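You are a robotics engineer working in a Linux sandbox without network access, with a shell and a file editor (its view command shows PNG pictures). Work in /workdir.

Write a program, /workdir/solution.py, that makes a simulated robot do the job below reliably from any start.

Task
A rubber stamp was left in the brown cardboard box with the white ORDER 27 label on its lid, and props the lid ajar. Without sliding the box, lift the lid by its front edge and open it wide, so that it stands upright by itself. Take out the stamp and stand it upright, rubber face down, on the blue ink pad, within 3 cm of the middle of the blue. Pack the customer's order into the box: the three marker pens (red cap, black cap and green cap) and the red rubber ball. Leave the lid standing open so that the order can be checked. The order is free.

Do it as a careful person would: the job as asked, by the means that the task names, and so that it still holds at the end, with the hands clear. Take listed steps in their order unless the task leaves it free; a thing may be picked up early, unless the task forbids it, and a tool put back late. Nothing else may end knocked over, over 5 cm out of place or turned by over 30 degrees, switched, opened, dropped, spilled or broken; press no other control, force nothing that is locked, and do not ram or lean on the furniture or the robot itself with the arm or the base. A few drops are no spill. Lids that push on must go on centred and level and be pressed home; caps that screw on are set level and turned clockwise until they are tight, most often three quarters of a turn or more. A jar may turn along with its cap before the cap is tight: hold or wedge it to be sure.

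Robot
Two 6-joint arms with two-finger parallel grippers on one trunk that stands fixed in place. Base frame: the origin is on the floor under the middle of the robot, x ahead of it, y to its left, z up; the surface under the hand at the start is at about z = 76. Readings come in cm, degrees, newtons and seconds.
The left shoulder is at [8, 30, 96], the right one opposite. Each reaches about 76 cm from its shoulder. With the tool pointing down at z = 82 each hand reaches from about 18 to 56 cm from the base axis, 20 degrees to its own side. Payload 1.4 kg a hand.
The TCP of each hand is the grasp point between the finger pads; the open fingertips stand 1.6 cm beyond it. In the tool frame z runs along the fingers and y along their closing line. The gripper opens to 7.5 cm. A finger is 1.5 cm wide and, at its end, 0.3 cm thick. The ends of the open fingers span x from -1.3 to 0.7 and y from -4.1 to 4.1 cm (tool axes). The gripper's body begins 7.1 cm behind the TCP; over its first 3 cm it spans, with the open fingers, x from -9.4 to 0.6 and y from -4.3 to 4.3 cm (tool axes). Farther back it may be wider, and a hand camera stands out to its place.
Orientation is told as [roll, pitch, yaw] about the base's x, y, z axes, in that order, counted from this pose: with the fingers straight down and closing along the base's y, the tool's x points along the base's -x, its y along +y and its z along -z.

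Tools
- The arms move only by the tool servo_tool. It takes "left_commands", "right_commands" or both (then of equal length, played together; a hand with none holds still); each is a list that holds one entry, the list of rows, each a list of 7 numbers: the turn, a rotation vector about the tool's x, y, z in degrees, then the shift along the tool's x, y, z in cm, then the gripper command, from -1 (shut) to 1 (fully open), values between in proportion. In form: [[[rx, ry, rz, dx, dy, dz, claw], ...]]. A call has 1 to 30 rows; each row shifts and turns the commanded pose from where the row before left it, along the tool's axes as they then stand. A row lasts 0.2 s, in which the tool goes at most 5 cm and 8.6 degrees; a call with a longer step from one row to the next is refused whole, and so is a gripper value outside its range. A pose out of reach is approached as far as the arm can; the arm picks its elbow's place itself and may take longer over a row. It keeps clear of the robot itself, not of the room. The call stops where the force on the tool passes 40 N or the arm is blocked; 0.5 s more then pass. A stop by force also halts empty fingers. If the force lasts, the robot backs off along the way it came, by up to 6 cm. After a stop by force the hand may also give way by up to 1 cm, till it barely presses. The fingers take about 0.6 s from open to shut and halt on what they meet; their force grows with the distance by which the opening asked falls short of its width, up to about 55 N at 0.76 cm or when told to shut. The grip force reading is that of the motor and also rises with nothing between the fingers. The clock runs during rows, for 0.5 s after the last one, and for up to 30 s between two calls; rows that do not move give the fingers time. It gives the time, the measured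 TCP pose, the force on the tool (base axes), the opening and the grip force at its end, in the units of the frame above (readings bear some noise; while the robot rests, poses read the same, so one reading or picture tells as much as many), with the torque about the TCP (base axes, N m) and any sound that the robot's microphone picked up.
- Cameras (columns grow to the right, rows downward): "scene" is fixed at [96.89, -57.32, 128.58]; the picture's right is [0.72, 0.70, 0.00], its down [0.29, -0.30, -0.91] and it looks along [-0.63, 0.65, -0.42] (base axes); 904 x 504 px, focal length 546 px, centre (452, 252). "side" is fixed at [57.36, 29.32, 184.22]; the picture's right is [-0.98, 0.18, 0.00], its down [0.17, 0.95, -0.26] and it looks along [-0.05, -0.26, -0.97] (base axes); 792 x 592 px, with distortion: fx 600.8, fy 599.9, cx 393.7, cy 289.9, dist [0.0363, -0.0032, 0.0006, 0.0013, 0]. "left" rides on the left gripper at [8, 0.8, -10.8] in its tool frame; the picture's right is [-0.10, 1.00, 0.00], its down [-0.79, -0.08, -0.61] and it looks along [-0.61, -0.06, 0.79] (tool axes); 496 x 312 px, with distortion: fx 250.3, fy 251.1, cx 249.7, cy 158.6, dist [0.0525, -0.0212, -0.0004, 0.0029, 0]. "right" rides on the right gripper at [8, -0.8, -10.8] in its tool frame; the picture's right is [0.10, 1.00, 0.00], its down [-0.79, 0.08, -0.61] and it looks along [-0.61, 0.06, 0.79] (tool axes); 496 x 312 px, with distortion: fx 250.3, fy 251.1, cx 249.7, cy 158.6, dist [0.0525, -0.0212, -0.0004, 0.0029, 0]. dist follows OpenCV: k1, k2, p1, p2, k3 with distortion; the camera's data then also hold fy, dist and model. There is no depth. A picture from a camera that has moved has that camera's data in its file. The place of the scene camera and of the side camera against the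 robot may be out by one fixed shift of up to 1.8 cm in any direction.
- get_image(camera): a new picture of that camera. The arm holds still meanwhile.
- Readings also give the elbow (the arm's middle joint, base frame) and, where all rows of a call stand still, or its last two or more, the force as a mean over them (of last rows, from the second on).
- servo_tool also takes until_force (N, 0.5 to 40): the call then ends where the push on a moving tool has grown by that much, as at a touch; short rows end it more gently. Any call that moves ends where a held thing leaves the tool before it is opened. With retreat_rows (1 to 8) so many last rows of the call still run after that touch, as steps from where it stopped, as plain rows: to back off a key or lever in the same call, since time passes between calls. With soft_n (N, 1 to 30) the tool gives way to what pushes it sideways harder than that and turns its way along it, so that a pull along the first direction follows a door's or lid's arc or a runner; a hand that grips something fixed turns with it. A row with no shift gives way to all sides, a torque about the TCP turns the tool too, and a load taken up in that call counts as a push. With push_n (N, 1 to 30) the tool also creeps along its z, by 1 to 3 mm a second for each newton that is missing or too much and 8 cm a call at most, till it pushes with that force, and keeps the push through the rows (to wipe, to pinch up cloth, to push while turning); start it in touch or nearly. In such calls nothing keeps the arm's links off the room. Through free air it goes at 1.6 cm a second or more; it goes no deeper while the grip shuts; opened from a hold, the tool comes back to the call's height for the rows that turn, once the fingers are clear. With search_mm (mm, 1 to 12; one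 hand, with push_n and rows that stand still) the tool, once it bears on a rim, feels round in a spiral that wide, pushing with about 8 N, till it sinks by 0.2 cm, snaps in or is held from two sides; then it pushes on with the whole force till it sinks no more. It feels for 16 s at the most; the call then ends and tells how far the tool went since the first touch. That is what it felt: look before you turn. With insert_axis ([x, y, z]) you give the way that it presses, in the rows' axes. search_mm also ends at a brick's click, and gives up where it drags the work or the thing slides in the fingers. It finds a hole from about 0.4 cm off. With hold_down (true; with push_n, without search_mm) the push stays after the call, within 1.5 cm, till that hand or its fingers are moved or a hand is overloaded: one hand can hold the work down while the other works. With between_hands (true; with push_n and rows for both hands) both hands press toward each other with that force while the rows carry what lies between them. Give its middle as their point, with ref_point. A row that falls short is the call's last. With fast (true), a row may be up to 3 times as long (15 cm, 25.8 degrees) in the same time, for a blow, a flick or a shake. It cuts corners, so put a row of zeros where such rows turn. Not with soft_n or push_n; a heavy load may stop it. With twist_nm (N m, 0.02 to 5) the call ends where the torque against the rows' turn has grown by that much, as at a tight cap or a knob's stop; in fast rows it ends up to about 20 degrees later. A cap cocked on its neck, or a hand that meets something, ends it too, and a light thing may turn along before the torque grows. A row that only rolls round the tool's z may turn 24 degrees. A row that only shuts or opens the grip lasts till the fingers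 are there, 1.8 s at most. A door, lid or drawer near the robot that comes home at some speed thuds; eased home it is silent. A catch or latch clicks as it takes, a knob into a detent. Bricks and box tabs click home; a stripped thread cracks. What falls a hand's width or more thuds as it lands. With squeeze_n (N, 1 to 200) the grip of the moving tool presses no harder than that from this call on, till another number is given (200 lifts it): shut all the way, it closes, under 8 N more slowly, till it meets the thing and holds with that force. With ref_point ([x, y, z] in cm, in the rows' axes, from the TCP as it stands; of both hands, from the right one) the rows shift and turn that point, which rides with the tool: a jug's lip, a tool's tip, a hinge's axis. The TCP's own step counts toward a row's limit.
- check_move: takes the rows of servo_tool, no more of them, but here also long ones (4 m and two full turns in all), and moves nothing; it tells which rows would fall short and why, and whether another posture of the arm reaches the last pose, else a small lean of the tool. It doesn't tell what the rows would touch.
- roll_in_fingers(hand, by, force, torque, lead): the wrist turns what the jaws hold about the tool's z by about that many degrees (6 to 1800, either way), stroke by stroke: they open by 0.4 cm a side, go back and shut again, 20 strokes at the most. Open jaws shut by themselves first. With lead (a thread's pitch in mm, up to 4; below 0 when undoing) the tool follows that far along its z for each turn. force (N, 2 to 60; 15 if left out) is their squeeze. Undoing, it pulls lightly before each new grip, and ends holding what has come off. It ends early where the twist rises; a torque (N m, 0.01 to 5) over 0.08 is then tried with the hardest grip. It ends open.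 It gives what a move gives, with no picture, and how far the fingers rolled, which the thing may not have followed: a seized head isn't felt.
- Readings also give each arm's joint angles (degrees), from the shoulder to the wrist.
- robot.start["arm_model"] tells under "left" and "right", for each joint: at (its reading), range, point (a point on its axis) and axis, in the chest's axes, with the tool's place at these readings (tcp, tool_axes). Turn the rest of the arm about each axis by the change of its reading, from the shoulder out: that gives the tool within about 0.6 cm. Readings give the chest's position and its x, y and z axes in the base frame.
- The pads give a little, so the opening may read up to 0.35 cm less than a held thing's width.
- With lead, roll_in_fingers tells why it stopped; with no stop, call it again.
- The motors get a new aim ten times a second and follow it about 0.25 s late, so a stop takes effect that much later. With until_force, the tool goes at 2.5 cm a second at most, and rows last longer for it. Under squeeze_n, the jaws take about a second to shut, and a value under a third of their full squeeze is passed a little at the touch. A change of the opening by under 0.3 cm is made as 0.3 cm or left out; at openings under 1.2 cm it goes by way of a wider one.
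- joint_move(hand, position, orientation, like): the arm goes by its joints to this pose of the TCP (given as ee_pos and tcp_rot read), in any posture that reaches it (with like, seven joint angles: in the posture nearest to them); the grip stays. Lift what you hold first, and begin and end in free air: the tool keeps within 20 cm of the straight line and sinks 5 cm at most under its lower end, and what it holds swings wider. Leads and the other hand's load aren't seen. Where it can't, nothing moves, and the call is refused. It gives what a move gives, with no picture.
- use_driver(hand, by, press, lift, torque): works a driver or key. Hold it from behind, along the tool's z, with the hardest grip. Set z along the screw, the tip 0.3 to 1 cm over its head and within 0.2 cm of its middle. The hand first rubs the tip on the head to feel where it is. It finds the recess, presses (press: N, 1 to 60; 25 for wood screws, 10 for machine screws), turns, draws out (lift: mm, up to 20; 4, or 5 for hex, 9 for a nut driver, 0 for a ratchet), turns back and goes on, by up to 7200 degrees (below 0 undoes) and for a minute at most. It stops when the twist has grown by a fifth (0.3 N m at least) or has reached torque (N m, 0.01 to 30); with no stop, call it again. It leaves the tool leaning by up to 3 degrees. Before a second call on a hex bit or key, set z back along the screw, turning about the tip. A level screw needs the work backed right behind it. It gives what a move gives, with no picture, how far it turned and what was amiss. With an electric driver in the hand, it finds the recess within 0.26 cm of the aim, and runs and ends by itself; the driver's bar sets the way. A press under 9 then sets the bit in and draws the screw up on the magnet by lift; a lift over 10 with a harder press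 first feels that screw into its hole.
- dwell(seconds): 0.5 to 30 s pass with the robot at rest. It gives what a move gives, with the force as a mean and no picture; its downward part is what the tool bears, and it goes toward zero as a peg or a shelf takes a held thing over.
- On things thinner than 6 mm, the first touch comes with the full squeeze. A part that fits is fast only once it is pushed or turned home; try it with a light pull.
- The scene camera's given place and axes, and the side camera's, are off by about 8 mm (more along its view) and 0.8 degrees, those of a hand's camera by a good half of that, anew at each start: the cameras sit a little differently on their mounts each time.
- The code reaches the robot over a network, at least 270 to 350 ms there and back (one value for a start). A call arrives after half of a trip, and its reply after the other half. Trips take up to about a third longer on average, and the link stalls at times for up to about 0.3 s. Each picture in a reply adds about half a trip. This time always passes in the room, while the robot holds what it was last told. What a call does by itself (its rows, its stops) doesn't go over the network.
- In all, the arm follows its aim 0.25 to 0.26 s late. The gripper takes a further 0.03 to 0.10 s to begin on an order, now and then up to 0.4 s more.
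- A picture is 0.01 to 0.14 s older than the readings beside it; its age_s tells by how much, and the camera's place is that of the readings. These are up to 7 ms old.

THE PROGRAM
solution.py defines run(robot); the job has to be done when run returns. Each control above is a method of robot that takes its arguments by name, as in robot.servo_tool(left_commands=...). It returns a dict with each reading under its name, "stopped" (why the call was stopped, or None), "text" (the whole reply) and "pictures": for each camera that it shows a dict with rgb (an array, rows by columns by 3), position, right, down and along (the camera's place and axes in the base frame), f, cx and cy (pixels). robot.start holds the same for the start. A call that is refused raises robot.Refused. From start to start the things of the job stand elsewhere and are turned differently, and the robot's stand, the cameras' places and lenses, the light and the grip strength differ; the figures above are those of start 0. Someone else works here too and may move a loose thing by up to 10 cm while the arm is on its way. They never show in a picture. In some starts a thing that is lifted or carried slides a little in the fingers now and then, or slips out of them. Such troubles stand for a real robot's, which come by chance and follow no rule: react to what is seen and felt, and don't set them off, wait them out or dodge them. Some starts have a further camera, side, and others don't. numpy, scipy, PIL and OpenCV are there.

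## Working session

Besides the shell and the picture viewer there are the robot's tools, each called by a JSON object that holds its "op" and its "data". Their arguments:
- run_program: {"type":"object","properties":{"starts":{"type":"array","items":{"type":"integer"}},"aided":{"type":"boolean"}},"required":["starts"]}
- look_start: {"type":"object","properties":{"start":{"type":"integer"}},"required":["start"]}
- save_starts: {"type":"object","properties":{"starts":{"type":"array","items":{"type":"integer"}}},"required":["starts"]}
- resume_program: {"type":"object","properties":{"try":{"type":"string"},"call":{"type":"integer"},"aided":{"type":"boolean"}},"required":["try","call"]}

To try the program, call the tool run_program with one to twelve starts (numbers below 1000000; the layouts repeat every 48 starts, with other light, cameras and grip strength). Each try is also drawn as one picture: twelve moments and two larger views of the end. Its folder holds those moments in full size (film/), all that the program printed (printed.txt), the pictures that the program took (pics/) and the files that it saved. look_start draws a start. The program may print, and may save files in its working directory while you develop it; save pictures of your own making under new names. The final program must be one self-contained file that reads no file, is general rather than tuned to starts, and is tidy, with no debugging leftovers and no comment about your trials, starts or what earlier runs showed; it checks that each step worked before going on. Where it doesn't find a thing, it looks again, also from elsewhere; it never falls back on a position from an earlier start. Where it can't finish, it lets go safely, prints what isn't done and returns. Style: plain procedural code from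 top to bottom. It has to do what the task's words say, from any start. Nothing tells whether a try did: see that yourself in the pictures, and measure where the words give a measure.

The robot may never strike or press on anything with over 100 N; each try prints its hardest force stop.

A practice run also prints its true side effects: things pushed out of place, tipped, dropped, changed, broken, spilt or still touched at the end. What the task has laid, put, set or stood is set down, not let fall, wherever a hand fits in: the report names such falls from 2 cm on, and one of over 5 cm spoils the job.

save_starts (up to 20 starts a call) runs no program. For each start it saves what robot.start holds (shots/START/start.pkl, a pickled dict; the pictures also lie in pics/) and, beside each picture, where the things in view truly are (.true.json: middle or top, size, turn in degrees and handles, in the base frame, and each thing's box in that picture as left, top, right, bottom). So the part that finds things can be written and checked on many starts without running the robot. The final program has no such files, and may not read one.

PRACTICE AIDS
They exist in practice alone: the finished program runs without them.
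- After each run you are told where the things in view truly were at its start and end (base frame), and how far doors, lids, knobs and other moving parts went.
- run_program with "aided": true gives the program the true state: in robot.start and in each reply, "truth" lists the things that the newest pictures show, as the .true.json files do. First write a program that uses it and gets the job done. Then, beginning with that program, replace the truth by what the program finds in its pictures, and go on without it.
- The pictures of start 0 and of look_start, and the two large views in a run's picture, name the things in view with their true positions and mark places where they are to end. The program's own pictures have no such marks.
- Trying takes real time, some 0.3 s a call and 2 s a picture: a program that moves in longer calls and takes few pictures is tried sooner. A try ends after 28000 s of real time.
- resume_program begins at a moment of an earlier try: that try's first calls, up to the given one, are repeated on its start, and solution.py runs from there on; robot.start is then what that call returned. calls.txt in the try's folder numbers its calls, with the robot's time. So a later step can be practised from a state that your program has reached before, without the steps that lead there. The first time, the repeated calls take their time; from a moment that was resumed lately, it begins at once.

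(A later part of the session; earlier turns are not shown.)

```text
truly, parts that move: box lid turns from 0 (shut) to 98 (open) degrees: 7.7 at the start, 7.7 to 94.3 on the way, 93.9 at the end; lid right flap turns from 73 (shut) to 0 (open) degrees: 0 at the start, 0 to 0 on the way, 0 at the end; lid right flap turns from 73 (shut) to 0 (open) degrees: 0 at the start, 0 to 0 on the way, 0 at the end; lid right back tab turns from 88 (shut) to 0 (open) degrees: 0 at the start, 0 to 0 on the way, 0 at the end; lid right back tab turns from 88 (shut) to 0 (open) degrees: 0 at the start, 0 to 0 on the way, 0 at the end; lid right corner tab turns from 85 (shut) to 0 (open) degrees: 0 at the start, 0 to 0 on the way, 0 at the end; lid right corner tab turns from 85 (shut) to 0 (open) degrees: 0 at the start, 0 to 0 on the way, 0 at the end; box lid turns from 0 (shut) to 98 (open) degrees: -0 at the start, -0 to -0 on the way, -0 at the end
The lid stands open, the stamp is on the pad and the order is packed.

start 247: the program ran to its end; ended at 585 s after 221 calls; force stops 0; side effects: none; picture: runs/037_start247/film.png
truly, at the start (base frame, cm): box lid middle [55.3, -10.0, 82.3], turned to 7.7 degrees (shut 0.0, open 98.0); ink pad top [44.8, 36.4, 77.4], turned -164.0 degrees; marker pen middle [37.0, 12.0, 76.9], turned 0.0 degrees; marker pen middle [47.0, 14.0, 76.9], turned -115.0 degrees; marker pen middle [41.0, -30.0, 76.9], turned 0.0 degrees; rubber ball middle [31.8, 27.6, 78.2], turned 1.0 degrees; ink pad middle [45.8, 32.9, 76.8], turned -164.0 degrees; lid right flap middle [57.8, 25.9, 76.1], turned to 0.0 degrees (shut 73.0, open 0.0); lid right flap middle [58.3, 25.4, 76.3], turned to 0.0 degrees (shut 73.0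, open 0.0); lid right back tab middle [58.4, 40.2, 76.3], turned to 0.0 degrees (shut 88.0, open 0.0); order box middle [54.9, -10.0, 78.9], turned 0.0 degrees; lid right corner tab middle [57.7, 12.3, 76.1], turned to 0.0 degrees (shut 85.0, open 0.0); lid right corner tab middle [58.3, 11.8, 76.3], turned to 0.0 degrees (shut 85.0, open 0.0); tray right flap middle [59.0, 56.0, 76.3], turned to -0.0 degrees (shut 90.0, open 0.0); tray right flap middle [58.8, 56.5, 76.1], turned to 0.0 degrees (shut 90.0, open 0.0); takeaway box middle [41.6, -64.4, 91.8], turned 177.0 degrees
truly, at the end (base frame, cm): box lid middle [72.5, -10.0, 87.7], turned to 95.6 degrees (shut 0.0, open 98.0); rubber stamp middle [45.0, 36.4, 81.3], turned 9.0 degrees; ink pad top [44.8, 36.4, 77.4], turned -164.0 degrees; marker pen middle [53.0, -14.5, 77.2], turned 0.0 degrees; order box tray top [55.0, -10.0, 76.2], turned 0.0 degrees; marker pen middle [52.9, -11.1, 77.1], turned 178.0 degrees; marker pen middle [58.1, -8.1, 77.1], turned 7.0 degrees; rubber ball middle [52.2, -4.8, 78.4], turned 10.0 degrees; ink pad middle [45.8, 32.9, 76.8], turned -164.0 degrees; box lid middle [41.9, -64.4, 93.6], turned to -0.0 degrees (shut 0.0, open 98.0); box lid middle [42.1, -65.3, 100.1], turned to -0.0 degrees (shut 0.0, open 98.0); takeaway box middle [41.6, -64.4, 91.8], turned 177.0 degrees; order box middle [54.9, -10.0, 78.9], turned 0.0 degrees; box lid middle [42.0, -65.3, 87.2], turned to -0.0 degrees (shut 0.0, open 98.0); box lid middle [41.6, -63.4, 112.9], turned to -0.0 degrees (shut 0.0, open 98.0); lid right back tab middle [58.1, 40.7, 76.1], turned to 0.0 degrees (shut 88.0, open 0.0)
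truly, parts that move: box lid turns from 0 (shut) to 98 (open) degrees: 7.7 at the start, 7.7 to 96.9 on the way, 95.6 at the end; lid right flap turns from 73 (shut) to 0 (open) degrees: 0 at the start, 0 to 0 on the way, 0 at the end; lid right flap turns from 73 (shut) to 0 (open) degrees: 0 at the start, 0 to 0 on the way, 0 at the end; lid right back tab turns from 88 (shut) to 0 (open) degrees: 0 at the start, 0 to 0 on the way, 0 at the end; lid right corner tab turns from 85 (shut) to 0 (open) degrees: 0 at the start, 0 to 0 on the way, 0 at the end; lid right corner tab turns from 85 (shut) to 0 (open) degrees: 0 at the start, 0 to 0 on the way, 0 at the end; tray right flap turns from 90 (shut) to 0 (open) degrees: -0 at the start, -0 to -0 on the way, -0 at the end; tray right flap turns from 90 (shut) to 0 (open) degrees: 0 at the start, 0 to 0 on the way, 0 at the end
The lid stands open, the stamp is on the pad and the order is packed.

start 248: the program ran to its end; ended at 692 s after 245 calls; force stops 0; side effects: none; picture: runs/037_start248/film.png
truly, at the start (base frame, cm): box lid middle [65.3, -5.0, 82.3], turned to 7.7 degrees (shut 0.0, open 98.0); ink pad top [44.9, 48.0, 77.4], turned -154.0 degrees; marker pen middle [47.0, 17.0, 76.9], turned 0.0 degrees; marker pen middle [57.0, 19.0, 76.9], turned -115.0 degrees; marker pen middle [51.0, -25.0, 76.9], turned 0.0 degrees; rubber ball middle [49.8, 31.3, 78.2], turned 162.0 degrees; ink pad middle [46.5, 44.8, 76.8], turned -154.0 degrees; lid right flap middle [67.8, 30.9, 76.1], turned to 0.0 degrees (shut 73.0, open 0.0); lid right flap middle [68.3, 30.4, 76.3], turned to 0.0 degrees (shut 73.0, open 0.0); box lid middle [51.9, -59.4, 93.6], turned to -0.0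 degrees (shut 0.0, open 98.0); box lid middle [52.0, -60.3, 87.2], turned to -0.0 degrees (shut 0.0, open 98.0); lid right corner tab middle [67.7, 17.3, 76.1], turned to 0.0 degrees (shut 85.0, open 0.0); box lid middle [52.2, -59.6, 80.8], turned to -0.0 degrees (shut 0.0, open 98.0); lid right corner tab middle [68.3, 16.8, 76.3], turned to 0.0 degrees (shut 85.0, open 0.0); box lid middle [52.1, -60.3, 100.1], turned to -0.0 degrees (shut 0.0, open 98.0); takeaway box middle [51.8, -59.6, 78.9], turned 176.0 degrees
truly, at the end (base frame, cm): box lid middle [82.6, -4.9, 87.6], turned to 95.8 degrees (shut 0.0, open 98.0); rubber stamp middle [44.7, 48.3, 81.3], turned 13.0 degrees; ink pad top [44.9, 48.1, 77.4], turned -154.0 degrees; marker pen middle [64.7, -6.3, 77.1], turned -1.0 degrees; order box tray top [65.1, -5.0, 76.2], turned 0.0 degrees; marker pen middle [62.3, -2.6, 77.1], turned 178.0 degrees; marker pen middle [62.5, -9.7, 77.2], turned -1.0 degrees; rubber ball middle [63.4, 1.4, 78.4], turned 126.0 degrees; ink pad middle [46.5, 44.8, 76.8], turned -154.0 degrees; box lid middle [51.9, -59.4, 93.6], turned to -0.0 degrees (shut 0.0, open 98.0); box lid middle [52.1, -60.3, 100.1], turned to -0.0 degrees (shut 0.0, open 98.0); box lid middle [52.0, -60.3, 87.2], turned to -0.0 degrees (shut 0.0, open 98.0); box lid middle [51.8, -60.8, 106.5], turned to -0.0 degrees (shut 0.0, open 98.0); box lid middle [51.6, -58.4, 112.9], turned to -0.0 degrees (shut 0.0, open 98.0); takeaway box middle [51.5, -60.8, 104.6], turned 177.0 degrees; box lid middle [52.2, -59.6, 80.8], turned to -0.0 degrees (shut 0.0, open 98.0)
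truly, parts that move: box lid turns from 0 (shut) to 98 (open) degrees: 7.7 at the start, 7.7 to 7.7 on the way, 7.7 at the end; lid right flap turns from 73 (shut) to 0 (open) degrees: 0 at the start, 0 to 0 on the way, 0 at the end; lid right flap turns from 73 (shut) to 0 (open) degrees: 0 at the start, 0 to 0 on the way, 0 at the end; box lid turns from 0 (shut) to 98 (open) degrees: -0 at the start, -0 to -0 on the way, -0 at the end; box lid turns from 0 (shut) to 98 (open) degrees: -0 at the start, -0 to -0 on the way, -0 at the end; lid right corner tab turns from 85 (shut) to 0 (open) degrees: 0 at the start, 0 to 0 on the way, 0 at the end; box lid turns from 0 (shut) to 98 (open) degrees: -0 at the start, -0 to -0 on the way, -0 at the end; lid right corner tab turns from 85 (shut) to 0 (open) degrees: 0 at the start, 0 to 0 on the way, 0 at the end
The lid stands open, the stamp is on the pad and the order is packed.
```

{"op": "run_program", "data": {"starts": [249,250,251,252,253,255,256,257,258,259,260,262]}}

```text
start 249: the program ran to its end; ended at 592 s after 218 calls; force stops 0; side effects: none; picture: runs/038_start249/film.png
truly, at the start (base frame, cm): box lid middle [60.3, -10.0, 82.3], turned to 7.7 degrees (shut 0.0, open 98.0); ink pad top [51.5, 33.9, 77.4], turned 54.0 degrees; marker pen middle [42.0, 12.0, 76.9], turned 0.0 degrees; marker pen middle [52.0, 14.0, 76.9], turned -115.0 degrees; marker pen middle [46.0, -30.0, 76.9], turned 0.0 degrees; rubber ball middle [35.6, 25.2, 78.2], turned 10.0 degrees; ink pad middle [48.6, 36.0, 76.8], turned 54.0 degrees; lid right flap middle [62.8, 25.9, 76.1], turned to 0.0 degrees (shut 73.0, open 0.0); lid right flap middle [63.3, 25.4, 76.3], turned to 0.0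 degrees (shut 73.0, open 0.0); lid right back tab middle [63.4, 40.2, 76.3], turned to 0.0 degrees (shut 88.0, open 0.0); lid right back tab middle [63.1, 40.7, 76.1], turned to 0.0 degrees (shut 88.0, open 0.0); order box middle [59.9, -10.0, 78.9], turned 0.0 degrees; lid right corner tab middle [62.7, 12.3, 76.1], turned to 0.0 degrees (shut 85.0, open 0.0); lid right corner tab middle [63.3, 11.8, 76.3], turned to 0.0 degrees (shut 85.0, open 0.0); box lid middle [46.9, -64.4, 93.6], turned to -0.0 degrees (shut 0.0, open 98.0); box lid middle [47.0, -65.3, 87.2], turned to -0.0 degrees (shut 0.0, open 98.0)
truly, at the end (base frame, cm): box lid middle [78.1, -10.0, 87.4], turned to 97.8 degrees (shut 0.0, open 98.0); rubber stamp middle [51.3, 34.1, 81.3], turned 47.0 degrees; ink pad top [51.5, 33.9, 77.4], turned 54.0 degrees; marker pen middle [56.9, -11.6, 77.1], turned -3.0 degrees; order box tray top [60.2, -10.0, 76.2], turned 0.0 degrees; marker pen middle [58.2, -14.7, 77.1], turned -176.0 degrees; marker pen middle [57.3, -8.1, 77.1], turned 3.0 degrees; rubber ball middle [57.1, -4.0, 78.4], turned 18.0 degrees; ink pad middle [48.6, 36.0, 76.8], turned 54.0 degrees; box lid middle [46.9, -64.4, 93.6], turned to -0.0 degrees (shut 0.0, open 98.0); box lid middle [47.1, -65.3, 100.1], turned to -0.0 degrees (shut 0.0, open 98.0); box lid middle [47.0, -65.3, 87.2], turned to -0.0 degrees (shut 0.0, open 98.0); box lid middle [46.6, -63.4, 112.9], turned to -0.0 degrees (shut 0.0, open 98.0); box lid middle [46.8, -65.8, 106.5], turned to -0.0 degrees (shut 0.0, open 98.0); box lid middle [47.2, -64.6, 80.8], turned to -0.0 degrees (shut 0.0, open 98.0); takeaway box middle [46.4, -62.7, 117.5], turned 177.0 degrees
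truly, parts that move: box lid turns from 0 (shut) to 98 (open) degrees: 7.7 at the start, 7.7 to 7.7 on the way, 7.7 at the end; lid right flap turns from 73 (shut) to 0 (open) degrees: 0 at the start, 0 to 0 on the way, 0 at the end; lid right flap turns from 73 (shut) to 0 (open) degrees: 0 at the start, 0 to 0 on the way, 0 at the end; lid right back tab turns from 88 (shut) to 0 (open) degrees: 0 at the start, 0 to 0 on the way, 0 at the end; lid right back tab turns from 88 (shut) to 0 (open) degrees: 0 at the start, 0 to 0 on the way, 0 at the end; lid right corner tab turns from 85 (shut) to 0 (open) degrees: 0 at the start, 0 to 0 on the way, 0 at the end; lid right corner tab turns from 85 (shut) to 0 (open) degrees: 0 at the start, 0 to 0 on the way, 0 at the end; box lid turns from 0 (shut) to 98 (open) degrees: -0 at the start, -0 to -0 on the way, -0 at the end
The lid stands open, the stamp is on the pad and the order is packed.

start 250: the program ran to its end; ended at 582 s after 221 calls; force stops 0; side effects: none; picture: runs/038_start250/film.png
truly, at the start (base frame, cm): box lid middle [60.3, -10.0, 82.3], turned to 7.7 degrees (shut 0.0, open 98.0); ink pad top [41.5, 32.7, 77.4], turned -84.0 degrees; marker pen middle [42.0, 12.0, 76.9], turned 0.0 degrees; marker pen middle [52.0, 14.0, 76.9], turned -115.0 degrees; marker pen middle [46.0, -30.0, 76.9], turned 0.0 degrees; rubber ball middle [34.6, 18.0, 78.2], turned 6.0 degrees; ink pad middle [45.1, 33.1, 76.8], turned -84.0 degrees; lid right flap middle [62.8, 25.9, 76.1], turned to 0.0 degrees (shut 73.0, open 0.0); lid right flap middle [63.3, 25.4, 76.3], turned to 0.0 degrees (shut 73.0, open 0.0); lid right back tab middle [63.4, 40.2, 76.3], turned to 0.0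 degrees (shut 88.0, open 0.0); lid right back tab middle [63.1, 40.7, 76.1], turned to 0.0 degrees (shut 88.0, open 0.0); order box middle [59.9, -10.0, 78.9], turned 0.0 degrees; lid right corner tab middle [62.7, 12.3, 76.1], turned to 0.0 degrees (shut 85.0, open 0.0); lid right corner tab middle [63.3, 11.8, 76.3], turned to 0.0 degrees (shut 85.0, open 0.0); box lid middle [46.9, -64.4, 93.6], turned to -0.0 degrees (shut 0.0, open 98.0); box lid middle [47.0, -65.3, 87.2], turned to -0.0 degrees (shut 0.0, open 98.0)
truly, at the end (base frame, cm): box lid middle [77.6, -10.0, 87.6], turned to 96.2 degrees (shut 0.0, open 98.0); rubber stamp middle [41.2, 32.3, 81.3], turned -84.0 degrees; ink pad top [41.5, 32.7, 77.4], turned -84.0 degrees; marker pen middle [56.8, -11.4, 77.1], turned 1.0 degrees; order box tray top [60.0, -10.0, 76.2], turned 0.0 degrees; marker pen middle [59.7, -15.1, 77.1], turned -178.0 degrees; marker pen middle [57.4, -7.9, 77.1], turned 3.0 degrees; rubber ball middle [56.6, -3.9, 78.4], turned 4.0 degrees; ink pad middle [45.1, 33.1, 76.8], turned -84.0 degrees; box lid middle [46.9, -64.4, 93.6], turned to -0.0 degrees (shut 0.0, open 98.0); box lid middle [47.1, -65.3, 100.1], turned to -0.0 degrees (shut 0.0, open 98.0); takeaway box middle [46.6, -64.4, 91.8], turned 177.0 degrees; takeaway box middle [46.7, -65.3, 98.2], turned 176.0 degrees; takeaway box middle [46.3, -63.4, 111.1], turned 176.0 degrees; box lid middle [47.0, -65.3, 87.2], turned to -0.0 degrees (shut 0.0, open 98.0); box lid middle [46.6, -63.4, 112.9], turned to -0.0 degrees (shut 0.0, open 98.0)
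truly, parts that move: box lid turns from 0 (shut) to 98 (open) degrees: 7.7 at the start, 7.7 to 97.2 on the way, 96.2 at the end; lid right flap turns from 73 (shut) to 0 (open) degrees: 0 at the start, 0 to 0 on the way, 0 at the end; lid right flap turns from 73 (shut) to 0 (open) degrees: 0 at the start, 0 to 0 on the way, 0 at the end; lid right back tab turns from 88 (shut) to 0 (open) degrees: 0 at the start, 0 to 0 on the way, 0 at the end; lid right back tab turns from 88 (shut) to 0 (open) degrees: 0 at the start, 0 to 0 on the way, 0 at the end; lid right corner tab turns from 85 (shut) to 0 (open) degrees: 0 at the start, 0 to 0 on the way, 0 at the end; lid right corner tab turns from 85 (shut) to 0 (open) degrees: 0 at the start, 0 to 0 on the way, 0 at the end; box lid turns from 0 (shut) to 98 (open) degrees: -0 at the start, -0 to -0 on the way, -0 at the end
The lid stands open, the stamp is on the pad and the order is packed.

start 251: the program ran to its end; ended at 596 s after 216 calls; force stops 0; side effects: none; picture: runs/038_start251/film.png
truly, at the start (base frame, cm): box lid middle [60.3, -10.0, 82.3], turned to 7.7 degrees (shut 0.0, open 98.0); ink pad top [51.2, 43.0, 77.4], turned 171.0 degrees; marker pen middle [42.0, 12.0, 76.9], turned 0.0 degrees; marker pen middle [52.0, 14.0, 76.9], turned -115.0 degrees; marker pen middle [46.0, -30.0, 76.9], turned 0.0 degrees; rubber ball middle [42.4, 27.6, 78.2], turned 176.0 degrees; ink pad middle [50.6, 39.4, 76.8], turned 171.0 degrees; lid right flap middle [62.8, 25.9, 76.1], turned to 0.0 degrees (shut 73.0, open 0.0); lid right flap middle [63.3, 25.4, 76.3], turned to 0.0 degrees (shut 73.0, open 0.0); lid right back tab middle [63.4, 40.2, 76.3], turned to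 0.0 degrees (shut 88.0, open 0.0); lid right back tab middle [63.1, 40.7, 76.1], turned to 0.0 degrees (shut 88.0, open 0.0); order box middle [59.9, -10.0, 78.9], turned 0.0 degrees; lid right corner tab middle [62.7, 12.3, 76.1], turned to 0.0 degrees (shut 85.0, open 0.0); lid right corner tab middle [63.3, 11.8, 76.3], turned to 0.0 degrees (shut 85.0, open 0.0); box lid middle [46.9, -64.4, 93.6], turned to -0.0 degrees (shut 0.0, open 98.0); takeaway box middle [46.6, -64.4, 91.8], turned 177.0 degrees
truly, at the end (base frame, cm): box lid middle [77.9, -10.0, 87.4], turned to 97.7 degrees (shut 0.0, open 98.0); rubber stamp middle [51.2, 43.5, 81.3], turned -1.0 degrees; ink pad top [51.2, 43.0, 77.4], turned 171.0 degrees; marker pen middle [58.9, -14.9, 77.1], turned -1.0 degrees; order box tray top [60.0, -10.0, 76.2], turned 0.0 degrees; marker pen middle [58.9, -10.7, 77.1], turned 176.0 degrees; marker pen middle [57.9, -7.8, 77.1], turned -1.0 degrees; rubber ball middle [56.3, -3.6, 78.4], turned 155.0 degrees; ink pad middle [50.6, 39.4, 76.8], turned 171.0 degrees; box lid middle [46.9, -64.4, 93.6], turned to -0.0 degrees (shut 0.0, open 98.0); box lid middle [47.1, -65.3, 100.1], turned to -0.0 degrees (shut 0.0, open 98.0); takeaway box middle [46.6, -64.4, 91.8], turned 177.0 degrees; takeaway box middle [46.7, -65.3, 98.2], turned 176.0 degrees; takeaway box middle [46.3, -63.4, 111.1], turned 176.0 degrees; box lid middle [47.0, -65.3, 87.2], turned to -0.0 degrees (shut 0.0, open 98.0); box lid middle [46.8, -65.8, 106.5], turned to -0.0 degrees (shut 0.0, open 98.0)
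truly, parts that move: box lid turns from 0 (shut) to 98 (open) degrees: 7.7 at the start, 7.7 to 7.7 on the way, 7.7 at the end; lid right flap turns from 73 (shut) to 0 (open) degrees: 0 at the start, 0 to 0 on the way, 0 at the end; lid right flap turns from 73 (shut) to 0 (open) degrees: 0 at the start, 0 to 0 on the way, 0 at the end; lid right back tab turns from 88 (shut) to 0 (open) degrees: 0 at the start, 0 to 0 on the way, 0 at the end; lid right back tab turns from 88 (shut) to 0 (open) degrees: 0 at the start, 0 to 0 on the way, 0 at the end; lid right corner tab turns from 85 (shut) to 0 (open) degrees: 0 at the start, 0 to 0 on the way, 0 at the end; lid right corner tab turns from 85 (shut) to 0 (open) degrees: 0 at the start, 0 to 0 on the way, 0 at the end; box lid turns from 0 (shut) to 98 (open) degrees: -0 at the start, -0 to -0 on the way, -0 at the end
The lid stands open, the stamp is on the pad and the order is packed.

start 252: the program ran to its end; ended at 535 s after 213 calls; force stops 0; side effects: none; picture: runs/038_start252/film.png
truly, at the start (base frame, cm): box lid middle [55.3, -10.0, 82.3], turned to 7.7 degrees (shut 0.0, open 98.0); ink pad top [38.3, 39.9, 77.4], turned 133.0 degrees; marker pen middle [37.0, 12.0, 76.9], turned 0.0 degrees; marker pen middle [47.0, 14.0, 76.9], turned -115.0 degrees; marker pen middle [41.0, -30.0, 76.9], turned 0.0 degrees; rubber ball middle [36.4, 22.7, 78.2], turned -23.0 degrees; ink pad middle [35.7, 37.4, 76.8], turned 133.0 degrees; lid right flap middle [57.8, 25.9, 76.1], turned to 0.0 degrees (shut 73.0, open 0.0); lid right flap middle [58.3, 25.4, 76.3], turned to 0.0 degrees (shut 73.0, open 0.0); lid right back tab middle [58.4, 40.2, 76.3], turned to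 0.0 degrees (shut 88.0, open 0.0); order box middle [54.9, -10.0, 78.9], turned 0.0 degrees; lid right corner tab middle [57.7, 12.3, 76.1], turned to 0.0 degrees (shut 85.0, open 0.0); lid right corner tab middle [58.3, 11.8, 76.3], turned to 0.0 degrees (shut 85.0, open 0.0); tray right flap middle [59.0, 56.0, 76.3], turned to -0.0 degrees (shut 90.0, open 0.0); tray right flap middle [58.8, 56.5, 76.1], turned to 0.0 degrees (shut 90.0, open 0.0); box lid middle [41.9, -64.4, 93.6], turned to -0.0 degrees (shut 0.0, open 98.0)
truly, at the end (base frame, cm): box lid middle [72.6, -10.0, 87.6], turned to 96.2 degrees (shut 0.0, open 98.0); rubber stamp middle [38.4, 40.1, 81.3], turned -48.0 degrees; ink pad top [38.3, 39.9, 77.4], turned 133.0 degrees; marker pen middle [51.9, -11.1, 77.1], turned -3.0 degrees; order box tray top [55.0, -10.0, 76.2], turned 0.0 degrees; marker pen middle [54.0, -14.5, 77.1], turned 179.0 degrees; marker pen middle [53.7, -7.9, 77.1], turned -1.0 degrees; rubber ball middle [50.4, -3.8, 78.4], turned 13.0 degrees; ink pad middle [35.7, 37.4, 76.8], turned 133.0 degrees; box lid middle [41.9, -64.4, 93.6], turned to -0.0 degrees (shut 0.0, open 98.0); box lid middle [42.1, -65.3, 100.1], turned to -0.0 degrees (shut 0.0, open 98.0); box lid middle [42.0, -65.3, 87.2], turned to -0.0 degrees (shut 0.0, open 98.0); box lid middle [41.6, -63.4, 112.9], turned to -0.0 degrees (shut 0.0, open 98.0); box lid middle [41.8, -65.8, 106.5], turned to -0.0 degrees (shut 0.0, open 98.0); order box middle [55.0, -10.0, 78.9], turned 0.0 degrees; lid right back tab middle [58.1, 40.7, 76.1], turned to 0.0 degrees (shut 88.0, open 0.0)
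truly, parts that move: box lid turns from 0 (shut) to 98 (open) degrees: 7.7 at the start, 7.7 to 7.7 on the way, 7.7 at the end; lid right flap turns from 73 (shut) to 0 (open) degrees: 0 at the start, 0 to 0 on the way, 0 at the end; lid right flap turns from 73 (shut) to 0 (open) degrees: 0 at the start, 0 to 0 on the way, 0 at the end; lid right back tab turns from 88 (shut) to 0 (open) degrees: 0 at the start, 0 to 0 on the way, 0 at the end; lid right corner tab turns from 85 (shut) to 0 (open) degrees: 0 at the start, 0 to 0 on the way, 0 at the end; lid right corner tab turns from 85 (shut) to 0 (open) degrees: 0 at the start, 0 to 0 on the way, 0 at the end; tray right flap turns from 90 (shut) to 0 (open) degrees: -0 at the start, -0 to -0 on the way, -0 at the end; tray right flap turns from 90 (shut) to 0 (open) degrees: 0 at the start, 0 to 0 on the way, 0 at the end
The lid stands open, the stamp is on the pad and the order is packed.

start 253: the program ran to its end; ended at 612 s after 221 calls; force stops 0; side effects: none; picture: runs/038_start253/film.png
truly, at the start (base frame, cm): box lid middle [60.3, -5.0, 82.3], turned to 7.7 degrees (shut 0.0, open 98.0); ink pad top [47.3, 37.6, 77.4], turned -90.0 degrees; marker pen middle [42.0, 17.0, 76.9], turned 0.0 degrees; marker pen middle [52.0, 19.0, 76.9], turned -115.0 degrees; marker pen middle [46.0, -25.0, 76.9], turned 0.0 degrees; rubber ball middle [37.2, 30.5, 78.2], turned 25.0 degrees; ink pad middle [50.9, 37.6, 76.8], turned -90.0 degrees; lid right flap middle [62.8, 30.9, 76.1], turned to 0.0 degrees (shut 73.0, open 0.0); lid right flap middle [63.3, 30.4, 76.3], turned to 0.0 degrees (shut 73.0, open 0.0); lid right corner tab middle [62.7, 17.3, 76.1], turned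 to 0.0 degrees (shut 85.0, open 0.0); lid right corner tab middle [63.3, 16.8, 76.3], turned to 0.0 degrees (shut 85.0, open 0.0); lid right back tab middle [63.4, 45.2, 76.3], turned to 0.0 degrees (shut 88.0, open 0.0); lid right back tab middle [63.1, 45.7, 76.1], turned to 0.0 degrees (shut 88.0, open 0.0); box lid middle [46.9, -59.4, 93.6], turned to -0.0 degrees (shut 0.0, open 98.0); takeaway box middle [46.6, -59.4, 91.8], turned 177.0 degrees; box lid middle [47.0, -60.3, 87.2], turned to -0.0 degrees (shut 0.0, open 98.0)
truly, at the end (base frame, cm): box lid middle [77.4, -5.0, 87.7], turned to 95.0 degrees (shut 0.0, open 98.0); rubber stamp middle [47.6, 37.4, 81.3], turned -88.0 degrees; ink pad top [47.3, 37.6, 77.4], turned -90.0 degrees; marker pen middle [57.6, -2.9, 77.1], turned 2.0 degrees; order box tray top [60.0, -5.0, 76.2], turned 0.0 degrees; marker pen middle [58.3, -9.7, 77.1], turned 179.0 degrees; marker pen middle [57.4, -6.2, 77.0], turned -1.0 degrees; rubber ball middle [61.2, 1.5, 78.4], turned -46.0 degrees; ink pad middle [50.9, 37.6, 76.8], turned -90.0 degrees; box lid middle [46.9, -59.4, 93.6], turned to -0.0 degrees (shut 0.0, open 98.0); box lid middle [47.1, -60.3, 100.1], turned to -0.0 degrees (shut 0.0, open 98.0); takeaway box middle [46.6, -59.4, 91.8], turned 177.0 degrees; takeaway box middle [46.7, -60.3, 98.2], turned 176.0 degrees; takeaway box middle [46.3, -58.4, 111.1], turned 176.0 degrees; box lid middle [47.0, -60.3, 87.2], turned to -0.0 degrees (shut 0.0, open 98.0); box lid middle [46.8, -60.8, 106.5], turned to -0.0 degrees (shut 0.0, open 98.0)
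truly, parts that move: box lid turns from 0 (shut) to 98 (open) degrees: 7.7 at the start, 7.7 to 7.7 on the way, 7.7 at the end; lid right flap turns from 73 (shut) to 0 (open) degrees: 0 at the start, 0 to 0 on the way, 0 at the end; lid right flap turns from 73 (shut) to 0 (open) degrees: 0 at the start, 0 to 0 on the way, 0 at the end; lid right corner tab turns from 85 (shut) to 0 (open) degrees: 0 at the start, 0 to 0 on the way, 0 at the end; lid right corner tab turns from 85 (shut) to 0 (open) degrees: 0 at the start, 0 to 0 on the way, 0 at the end; lid right back tab turns from 88 (shut) to 0 (open) degrees: 0 at the start, 0 to 0 on the way, 0 at the end; lid right back tab turns from 88 (shut) to 0 (open) degrees: 0 at the start, 0 to 0 on the way, 0 at the end; box lid turns from 0 (shut) to 98 (open) degrees: -0 at the start, -0 to -0 on the way, -0 at the end
The lid stands open, the stamp is on the pad and the order is packed.

start 255: the program ran to its end; ended at 559 s after 219 calls; force stops 0; side effects: none; picture: runs/038_start255/film.png
truly, at the start (base frame, cm): box lid middle [60.3, -10.0, 82.3], turned to 7.7 degrees (shut 0.0, open 98.0); ink pad top [38.0, 34.5, 77.4], turned -68.0 degrees; marker pen middle [42.0, 12.0, 76.9], turned 0.0 degrees; marker pen middle [52.0, 14.0, 76.9], turned -115.0 degrees; marker pen middle [46.0, -30.0, 76.9], turned 0.0 degrees; rubber ball middle [42.0, 23.2, 78.2], turned 73.0 degrees; ink pad middle [41.4, 35.9, 76.8], turned -68.0 degrees; lid right flap middle [62.8, 25.9, 76.1], turned to 0.0 degrees (shut 73.0, open 0.0); lid right flap middle [63.3, 25.4, 76.3], turned to 0.0 degrees (shut 73.0, open 0.0); order box middle [59.9, -10.0, 78.9], turned 0.0 degrees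; lid right corner tab middle [62.7, 12.3, 76.1], turned to 0.0 degrees (shut 85.0, open 0.0); lid right corner tab middle [63.3, 11.8, 76.3], turned to 0.0 degrees (shut 85.0, open 0.0); box lid middle [46.9, -64.4, 93.6], turned to -0.0 degrees (shut 0.0, open 98.0); box lid middle [47.0, -65.3, 87.2], turned to -0.0 degrees (shut 0.0, open 98.0); box lid middle [47.2, -64.6, 80.8], turned to -0.0 degrees (shut 0.0, open 98.0); tray right flap middle [64.0, 56.0, 76.3], turned to -0.0 degrees (shut 90.0, open 0.0)
truly, at the end (base frame, cm): box lid middle [77.5, -10.0, 87.6], turned to 95.7 degrees (shut 0.0, open 98.0); rubber stamp middle [38.1, 34.1, 81.3], turned -71.0 degrees; ink pad top [38.1, 34.5, 77.4], turned -68.0 degrees; marker pen middle [57.4, -14.7, 77.1], turned -4.0 degrees; order box tray top [60.0, -10.0, 76.2], turned 0.0 degrees; marker pen middle [60.3, -10.9, 77.1], turned -178.0 degrees; marker pen middle [58.2, -8.3, 77.1], turned -1.0 degrees; rubber ball middle [54.5, -3.9, 78.4], turned 68.0 degrees; ink pad middle [41.4, 35.9, 76.8], turned -68.0 degrees; box lid middle [46.9, -64.4, 93.6], turned to -0.0 degrees (shut 0.0, open 98.0); box lid middle [47.1, -65.3, 100.1], turned to -0.0 degrees (shut 0.0, open 98.0); takeaway box middle [46.6, -64.4, 91.8], turned 177.0 degrees; takeaway box middle [46.7, -65.3, 98.2], turned 176.0 degrees; takeaway box middle [46.3, -63.4, 111.1], turned 176.0 degrees; box lid middle [47.0, -65.3, 87.2], turned to -0.0 degrees (shut 0.0, open 98.0); box lid middle [46.6, -63.4, 112.9], turned to -0.0 degrees (shut 0.0, open 98.0)
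truly, parts that move: box lid turns from 0 (shut) to 98 (open) degrees: 7.7 at the start, 7.7 to 96 on the way, 95.7 at the end; lid right flap turns from 73 (shut) to 0 (open) degrees: 0 at the start, 0 to 0 on the way, 0 at the end; lid right flap turns from 73 (shut) to 0 (open) degrees: 0 at the start, 0 to 0 on the way, 0 at the end; lid right corner tab turns from 85 (shut) to 0 (open) degrees: 0 at the start, 0 to 0 on the way, 0 at the end; lid right corner tab turns from 85 (shut) to 0 (open) degrees: 0 at the start, 0 to 0 on the way, 0 at the end; box lid turns from 0 (shut) to 98 (open) degrees: -0 at the start, -0 to -0 on the way, -0 at the end; box lid turns from 0 (shut) to 98 (open) degrees: -0 at the start, -0 to -0 on the way, -0 at the end; box lid turns from 0 (shut) to 98 (open) degrees: -0 at the start, -0 to -0 on the way, -0 at the end
The lid stands open, the stamp is on the pad and the order is packed.

start 256: the program ran to its end; ended at 636 s after 239 calls; force stops 0; side effects: none; picture: runs/038_start256/film.png
truly, at the start (base frame, cm): box lid middle [60.3, -5.0, 82.3], turned to 7.7 degrees (shut 0.0, open 98.0); ink pad top [44.1, 36.8, 77.4], turned 24.0 degrees; marker pen middle [42.0, 17.0, 76.9], turned 0.0 degrees; marker pen middle [52.0, 19.0, 76.9], turned -115.0 degrees; marker pen middle [46.0, -25.0, 76.9], turned 0.0 degrees; rubber ball middle [42.4, 24.2, 78.2], turned -125.0 degrees; ink pad middle [42.6, 40.1, 76.8], turned 24.0 degrees; lid right flap middle [62.8, 30.9, 76.1], turned to 0.0 degrees (shut 73.0, open 0.0); lid right flap middle [63.3, 30.4, 76.3], turned to 0.0 degrees (shut 73.0, open 0.0); lid right corner tab middle [62.7, 17.3, 76.1], turned to 0.0 degrees (shut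 85.0, open 0.0); lid right corner tab middle [63.3, 16.8, 76.3], turned to 0.0 degrees (shut 85.0, open 0.0); lid right back tab middle [63.4, 45.2, 76.3], turned to 0.0 degrees (shut 88.0, open 0.0); lid right back tab middle [63.1, 45.7, 76.1], turned to 0.0 degrees (shut 88.0, open 0.0); box lid middle [46.9, -59.4, 93.6], turned to -0.0 degrees (shut 0.0, open 98.0); takeaway box middle [46.6, -59.4, 91.8], turned 177.0 degrees; box lid middle [47.0, -60.3, 87.2], turned to -0.0 degrees (shut 0.0, open 98.0)
truly, at the end (base frame, cm): box lid middle [77.9, -5.0, 87.4], turned to 97.8 degrees (shut 0.0, open 98.0); rubber stamp middle [44.4, 37.0, 81.3], turned 23.0 degrees; ink pad top [44.1, 36.8, 77.4], turned 24.0 degrees; marker pen middle [57.8, -10.0, 77.1], turned 1.0 degrees; order box tray top [60.0, -5.0, 76.2], turned 0.0 degrees; marker pen middle [59.5, -5.9, 77.1], turned -178.0 degrees; marker pen middle [59.4, -3.0, 77.0], turned 3.0 degrees; rubber ball middle [56.4, 0.9, 78.4], turned -144.0 degrees; ink pad middle [42.6, 40.1, 76.8], turned 24.0 degrees; box lid middle [46.9, -59.4, 93.6], turned to -0.0 degrees (shut 0.0, open 98.0); box lid middle [47.1, -60.3, 100.1], turned to -0.0 degrees (shut 0.0, open 98.0); takeaway box middle [46.6, -59.4, 91.8], turned 177.0 degrees; takeaway box middle [46.7, -60.3, 98.2], turned 176.0 degrees; takeaway box middle [46.3, -58.4, 111.1], turned 176.0 degrees; box lid middle [47.0, -60.3, 87.2], turned to -0.0 degrees (shut 0.0, open 98.0); box lid middle [46.8, -60.8, 106.5], turned to -0.0 degrees (shut 0.0, open 98.0)
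truly, parts that move: box lid turns from 0 (shut) to 98 (open) degrees: 7.7 at the start, 7.7 to 97.9 on the way, 97.8 at the end; lid right flap turns from 73 (shut) to 0 (open) degrees: 0 at the start, 0 to 0 on the way, 0 at the end; lid right flap turns from 73 (shut) to 0 (open) degrees: 0 at the start, 0 to 0 on the way, 0 at the end; lid right corner tab turns from 85 (shut) to 0 (open) degrees: 0 at the start, 0 to 0 on the way, 0 at the end; lid right corner tab turns from 85 (shut) to 0 (open) degrees: 0 at the start, 0 to 0 on the way, 0 at the end; lid right back tab turns from 88 (shut) to 0 (open) degrees: 0 at the start, 0 to 0 on the way, 0 at the end; lid right back tab turns from 88 (shut) to 0 (open) degrees: 0 at the start, 0 to 0 on the way, 0 at the end; box lid turns from 0 (shut) to 98 (open) degrees: -0 at the start, -0 to -0 on the way, -0 at the end
The lid stands open, the stamp is on the pad and the order is packed.

start 257: the program ran to its end; ended at 595 s after 230 calls; force stops 0; side effects: none; picture: runs/038_start257/film.png
truly, at the start (base frame, cm): box lid middle [60.3, -10.0, 82.3], turned to 7.7 degrees (shut 0.0, open 98.0); ink pad top [47.7, 45.5, 77.4], turned -161.0 degrees; marker pen middle [42.0, 12.0, 76.9], turned 0.0 degrees; marker pen middle [52.0, 14.0, 76.9], turned -115.0 degrees; marker pen middle [46.0, -30.0, 76.9], turned 0.0 degrees; rubber ball middle [43.4, 20.8, 78.2], turned 179.0 degrees; ink pad middle [48.9, 42.1, 76.8], turned -161.0 degrees; lid right flap middle [62.8, 25.9, 76.1], turned to 0.0 degrees (shut 73.0, open 0.0); lid right flap middle [63.3, 25.4, 76.3], turned to 0.0 degrees (shut 73.0, open 0.0); lid right back tab middle [63.4, 40.2, 76.3], turned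 to 0.0 degrees (shut 88.0, open 0.0); lid right back tab middle [63.1, 40.7, 76.1], turned to 0.0 degrees (shut 88.0, open 0.0); order box middle [59.9, -10.0, 78.9], turned 0.0 degrees; lid right corner tab middle [63.3, 11.8, 76.3], turned to 0.0 degrees (shut 85.0, open 0.0); box lid middle [46.9, -64.4, 93.6], turned to -0.0 degrees (shut 0.0, open 98.0); box lid middle [47.0, -65.3, 87.2], turned to -0.0 degrees (shut 0.0, open 98.0); box lid middle [47.2, -64.6, 80.8], turned to -0.0 degrees (shut 0.0, open 98.0)
truly, at the end (base frame, cm): box lid middle [77.9, -10.0, 87.4], turned to 97.6 degrees (shut 0.0, open 98.0); rubber stamp middle [48.1, 45.7, 81.3], turned 17.0 degrees; ink pad top [47.7, 45.5, 77.4], turned -161.0 degrees; marker pen middle [57.1, -11.3, 77.1], turned 1.0 degrees; order box tray top [60.0, -10.0, 76.2], turned 0.0 degrees; marker pen middle [59.9, -14.5, 77.1], turned -178.0 degrees; marker pen middle [58.0, -7.9, 77.1], turned -3.0 degrees; rubber ball middle [62.6, -4.0, 78.4], turned 176.0 degrees; ink pad middle [48.9, 42.1, 76.8], turned -161.0 degrees; box lid middle [46.9, -64.4, 93.6], turned to -0.0 degrees (shut 0.0, open 98.0); box lid middle [47.1, -65.3, 100.1], turned to -0.0 degrees (shut 0.0, open 98.0); takeaway box middle [46.3, -63.4, 111.1], turned 176.0 degrees; box lid middle [47.0, -65.3, 87.2], turned to -0.0 degrees (shut 0.0, open 98.0); box lid middle [46.6, -63.4, 112.9], turned to -0.0 degrees (shut 0.0, open 98.0); box lid middle [46.8, -65.8, 106.5], turned to -0.0 degrees (shut 0.0, open 98.0); takeaway box middle [46.4, -62.7, 117.5], turned 177.0 degrees
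truly, parts that move: box lid turns from 0 (shut) to 98 (open) degrees: 7.7 at the start, 7.7 to 97.8 on the way, 97.6 at the end; lid right flap turns from 73 (shut) to 0 (open) degrees: 0 at the start, 0 to 0 on the way, 0 at the end; lid right flap turns from 73 (shut) to 0 (open) degrees: 0 at the start, 0 to 0 on the way, 0 at the end; lid right back tab turns from 88 (shut) to 0 (open) degrees: 0 at the start, 0 to 0 on the way, 0 at the end; lid right back tab turns from 88 (shut) to 0 (open) degrees: 0 at the start, 0 to 0 on the way, 0 at the end; lid right corner tab turns from 85 (shut) to 0 (open) degrees: 0 at the start, 0 to 0 on the way, 0 at the end; box lid turns from 0 (shut) to 98 (open) degrees: -0 at the start, -0 to -0 on the way, -0 at the end; box lid turns from 0 (shut) to 98 (open) degrees: -0 at the start, -0 to -0 on the way, -0 at the end
The lid stands open, the stamp is on the pad and the order is packed.

start 258: the program ran to its end; ended at 713 s after 265 calls; force stops 0; side effects: none; picture: runs/038_start258/film.png
truly, at the start (base frame, cm): box lid middle [65.3, -10.0, 82.3], turned to 7.7 degrees (shut 0.0, open 98.0); ink pad top [55.6, 38.9, 77.4], turned 124.0 degrees; marker pen middle [47.0, 12.0, 76.9], turned 0.0 degrees; marker pen middle [57.0, 14.0, 76.9], turned -115.0 degrees; marker pen middle [51.0, -30.0, 76.9], turned 0.0 degrees; rubber ball middle [44.0, 18.0, 78.2], turned 47.0 degrees; ink pad middle [52.6, 36.9, 76.8], turned 124.0 degrees; lid right flap middle [67.8, 25.9, 76.1], turned to 0.0 degrees (shut 73.0, open 0.0); lid right flap middle [68.3, 25.4, 76.3], turned to 0.0 degrees (shut 73.0, open 0.0); lid right back tab middle [68.1, 40.7, 76.1], turned to 0.0 degrees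 (shut 88.0, open 0.0); lid right back tab middle [68.4, 40.2, 76.3], turned to 0.0 degrees (shut 88.0, open 0.0); order box middle [64.9, -10.0, 78.9], turned 0.0 degrees; lid right corner tab middle [67.7, 12.3, 76.1], turned to 0.0 degrees (shut 85.0, open 0.0); lid right corner tab middle [68.3, 11.8, 76.3], turned to 0.0 degrees (shut 85.0, open 0.0); box lid middle [51.9, -64.4, 93.6], turned to -0.0 degrees (shut 0.0, open 98.0); takeaway box middle [51.6, -64.4, 91.8], turned 177.0 degrees
truly, at the end (base frame, cm): box lid middle [82.4, -9.8, 87.8], turned to 94.1 degrees (shut 0.0, open 98.0); rubber stamp middle [55.5, 38.6, 81.3], turned -58.0 degrees; ink pad top [55.6, 38.9, 77.4], turned 124.0 degrees; marker pen middle [63.0, -14.5, 77.1], turned -1.0 degrees; order box tray top [65.2, -10.0, 76.2], turned 1.0 degrees; marker pen middle [62.2, -7.8, 77.1], turned -177.0 degrees; marker pen middle [63.5, -11.5, 77.1], turned 1.0 degrees; rubber ball middle [62.8, -3.1, 78.4], turned 21.0 degrees; ink pad middle [52.6, 36.9, 76.8], turned 124.0 degrees; box lid middle [51.9, -64.4, 93.6], turned to -0.0 degrees (shut 0.0, open 98.0); box lid middle [52.1, -65.3, 100.1], turned to -0.0 degrees (shut 0.0, open 98.0); takeaway box middle [51.6, -64.4, 91.8], turned 177.0 degrees; takeaway box middle [51.7, -65.3, 98.2], turned 176.0 degrees; takeaway box middle [51.3, -63.4, 111.1], turned 176.0 degrees; box lid middle [52.0, -65.3, 87.2], turned to -0.0 degrees (shut 0.0, open 98.0); box lid middle [51.6, -63.4, 112.9], turned to -0.0 degrees (shut 0.0, open 98.0)
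truly, parts that move: box lid turns from 0 (shut) to 98 (open) degrees: 7.7 at the start, 7.7 to 7.7 on the way, 7.7 at the end; lid right flap turns from 73 (shut) to 0 (open) degrees: 0 at the start, 0 to 0 on the way, 0 at the end; lid right flap turns from 73 (shut) to 0 (open) degrees: 0 at the start, 0 to 0 on the way, 0 at the end; lid right back tab turns from 88 (shut) to 0 (open) degrees: 0 at the start, 0 to 0 on the way, 0 at the end; lid right back tab turns from 88 (shut) to 0 (open) degrees: 0 at the start, 0 to 0 on the way, 0 at the end; lid right corner tab turns from 85 (shut) to 0 (open) degrees: 0 at the start, 0 to 0 on the way, 0 at the end; lid right corner tab turns from 85 (shut) to 0 (open) degrees: 0 at the start, 0 to 0 on the way, 0 at the end; box lid turns from 0 (shut) to 98 (open) degrees: -0 at the start, -0 to -0 on the way, -0 at the end
The lid stands open, the stamp is on the pad and the order is packed.

start 259: the program ran to its end; ended at 614 s after 241 calls; force stops 0; side effects: none; picture: runs/038_start259/film.png
truly, at the start (base frame, cm): box lid middle [55.3, -10.0, 82.3], turned to 7.7 degrees (shut 0.0, open 98.0); ink pad top [49.9, 37.7, 77.5], turned 34.0 degrees; marker pen middle [37.0, 12.0, 76.9], turned 0.0 degrees; marker pen middle [47.0, 14.0, 76.9], turned -115.0 degrees; marker pen middle [41.0, -30.0, 76.9], turned 0.0 degrees; rubber ball middle [29.9, 19.2, 78.2], turned -26.0 degrees; ink pad middle [47.9, 40.7, 76.9], turned 34.0 degrees; lid right flap middle [57.8, 25.9, 76.1], turned to -0.0 degrees (shut 73.0, open 0.0); lid right flap middle [58.3, 25.4, 76.3], turned to -0.0 degrees (shut 73.0, open 0.0); lid right back tab middle [58.4, 40.2, 76.3], turned to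 0.0 degrees (shut 88.0, open 0.0); lid right back tab middle [58.1, 40.7, 76.1], turned to 0.0 degrees (shut 88.0, open 0.0); order box middle [54.9, -10.0, 78.9], turned 0.0 degrees; lid right corner tab middle [57.7, 12.3, 76.1], turned to 0.0 degrees (shut 85.0, open 0.0); lid right corner tab middle [58.3, 11.8, 76.3], turned to 0.0 degrees (shut 85.0, open 0.0); box lid middle [41.9, -64.4, 93.6], turned to -0.0 degrees (shut 0.0, open 98.0); tray right flap middle [59.0, 56.0, 76.3], turned to 0.0 degrees (shut 90.0, open 0.0)
truly, at the end (base frame, cm): box lid middle [72.5, -10.0, 87.6], turned to 95.9 degrees (shut 0.0, open 98.0); rubber stamp middle [50.4, 37.9, 81.4], turned 28.0 degrees; ink pad top [49.9, 37.7, 77.5], turned 34.0 degrees; marker pen middle [52.5, -7.9, 77.1], turned -2.0 degrees; order box tray top [55.0, -10.0, 76.2], turned 0.0 degrees; marker pen middle [52.0, -14.9, 77.1], turned -178.0 degrees; marker pen middle [53.1, -11.8, 77.1], turned 2.0 degrees; rubber ball middle [48.8, -3.3, 78.4], turned -52.0 degrees; ink pad middle [47.9, 40.7, 76.9], turned 34.0 degrees; box lid middle [41.9, -64.4, 93.6], turned to -0.0 degrees (shut 0.0, open 98.0); box lid middle [42.1, -65.3, 100.1], turned to -0.0 degrees (shut 0.0, open 98.0); box lid middle [42.0, -65.3, 87.2], turned to -0.0 degrees (shut 0.0, open 98.0); box lid middle [41.6, -63.4, 112.9], turned to -0.0 degrees (shut 0.0, open 98.0); box lid middle [41.8, -65.8, 106.5], turned to -0.0 degrees (shut 0.0, open 98.0); order box middle [55.0, -10.0, 78.9], turned 0.0 degrees; lid right back tab middle [58.1, 40.7, 76.1], turned to 0.0 degrees (shut 88.0, open 0.0)
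truly, parts that move: box lid turns from 0 (shut) to 98 (open) degrees: 7.7 at the start, 7.7 to 7.7 on the way, 7.7 at the end; lid right flap turns from 73 (shut) to 0 (open) degrees: -0 at the start, -0 to -0 on the way, -0 at the end; lid right flap turns from 73 (shut) to 0 (open) degrees: -0 at the start, -0 to -0 on the way, -0 at the end; lid right back tab turns from 88 (shut) to 0 (open) degrees: 0 at the start, 0 to 0 on the way, 0 at the end; lid right back tab turns from 88 (shut) to 0 (open) degrees: 0 at the start, 0 to 0 on the way, 0 at the end; lid right corner tab turns from 85 (shut) to 0 (open) degrees: 0 at the start, 0 to 0 on the way, 0 at the end; lid right corner tab turns from 85 (shut) to 0 (open) degrees: 0 at the start, 0 to 0 on the way, 0 at the end; box lid turns from 0 (shut) to 98 (open) degrees: -0 at the start, -0 to -0 on the way, -0 at the end
Setback: a move was stopped: stopped in row 10 (left hand): the held thing left the tool; the commanded pose is now the measured one
The lid stands open, the stamp is on the pad and the order is packed.

start 260: the program ran to its end; ended at 693 s after 255 calls; force stops 0; side effects: none; picture: runs/038_start260/film.png
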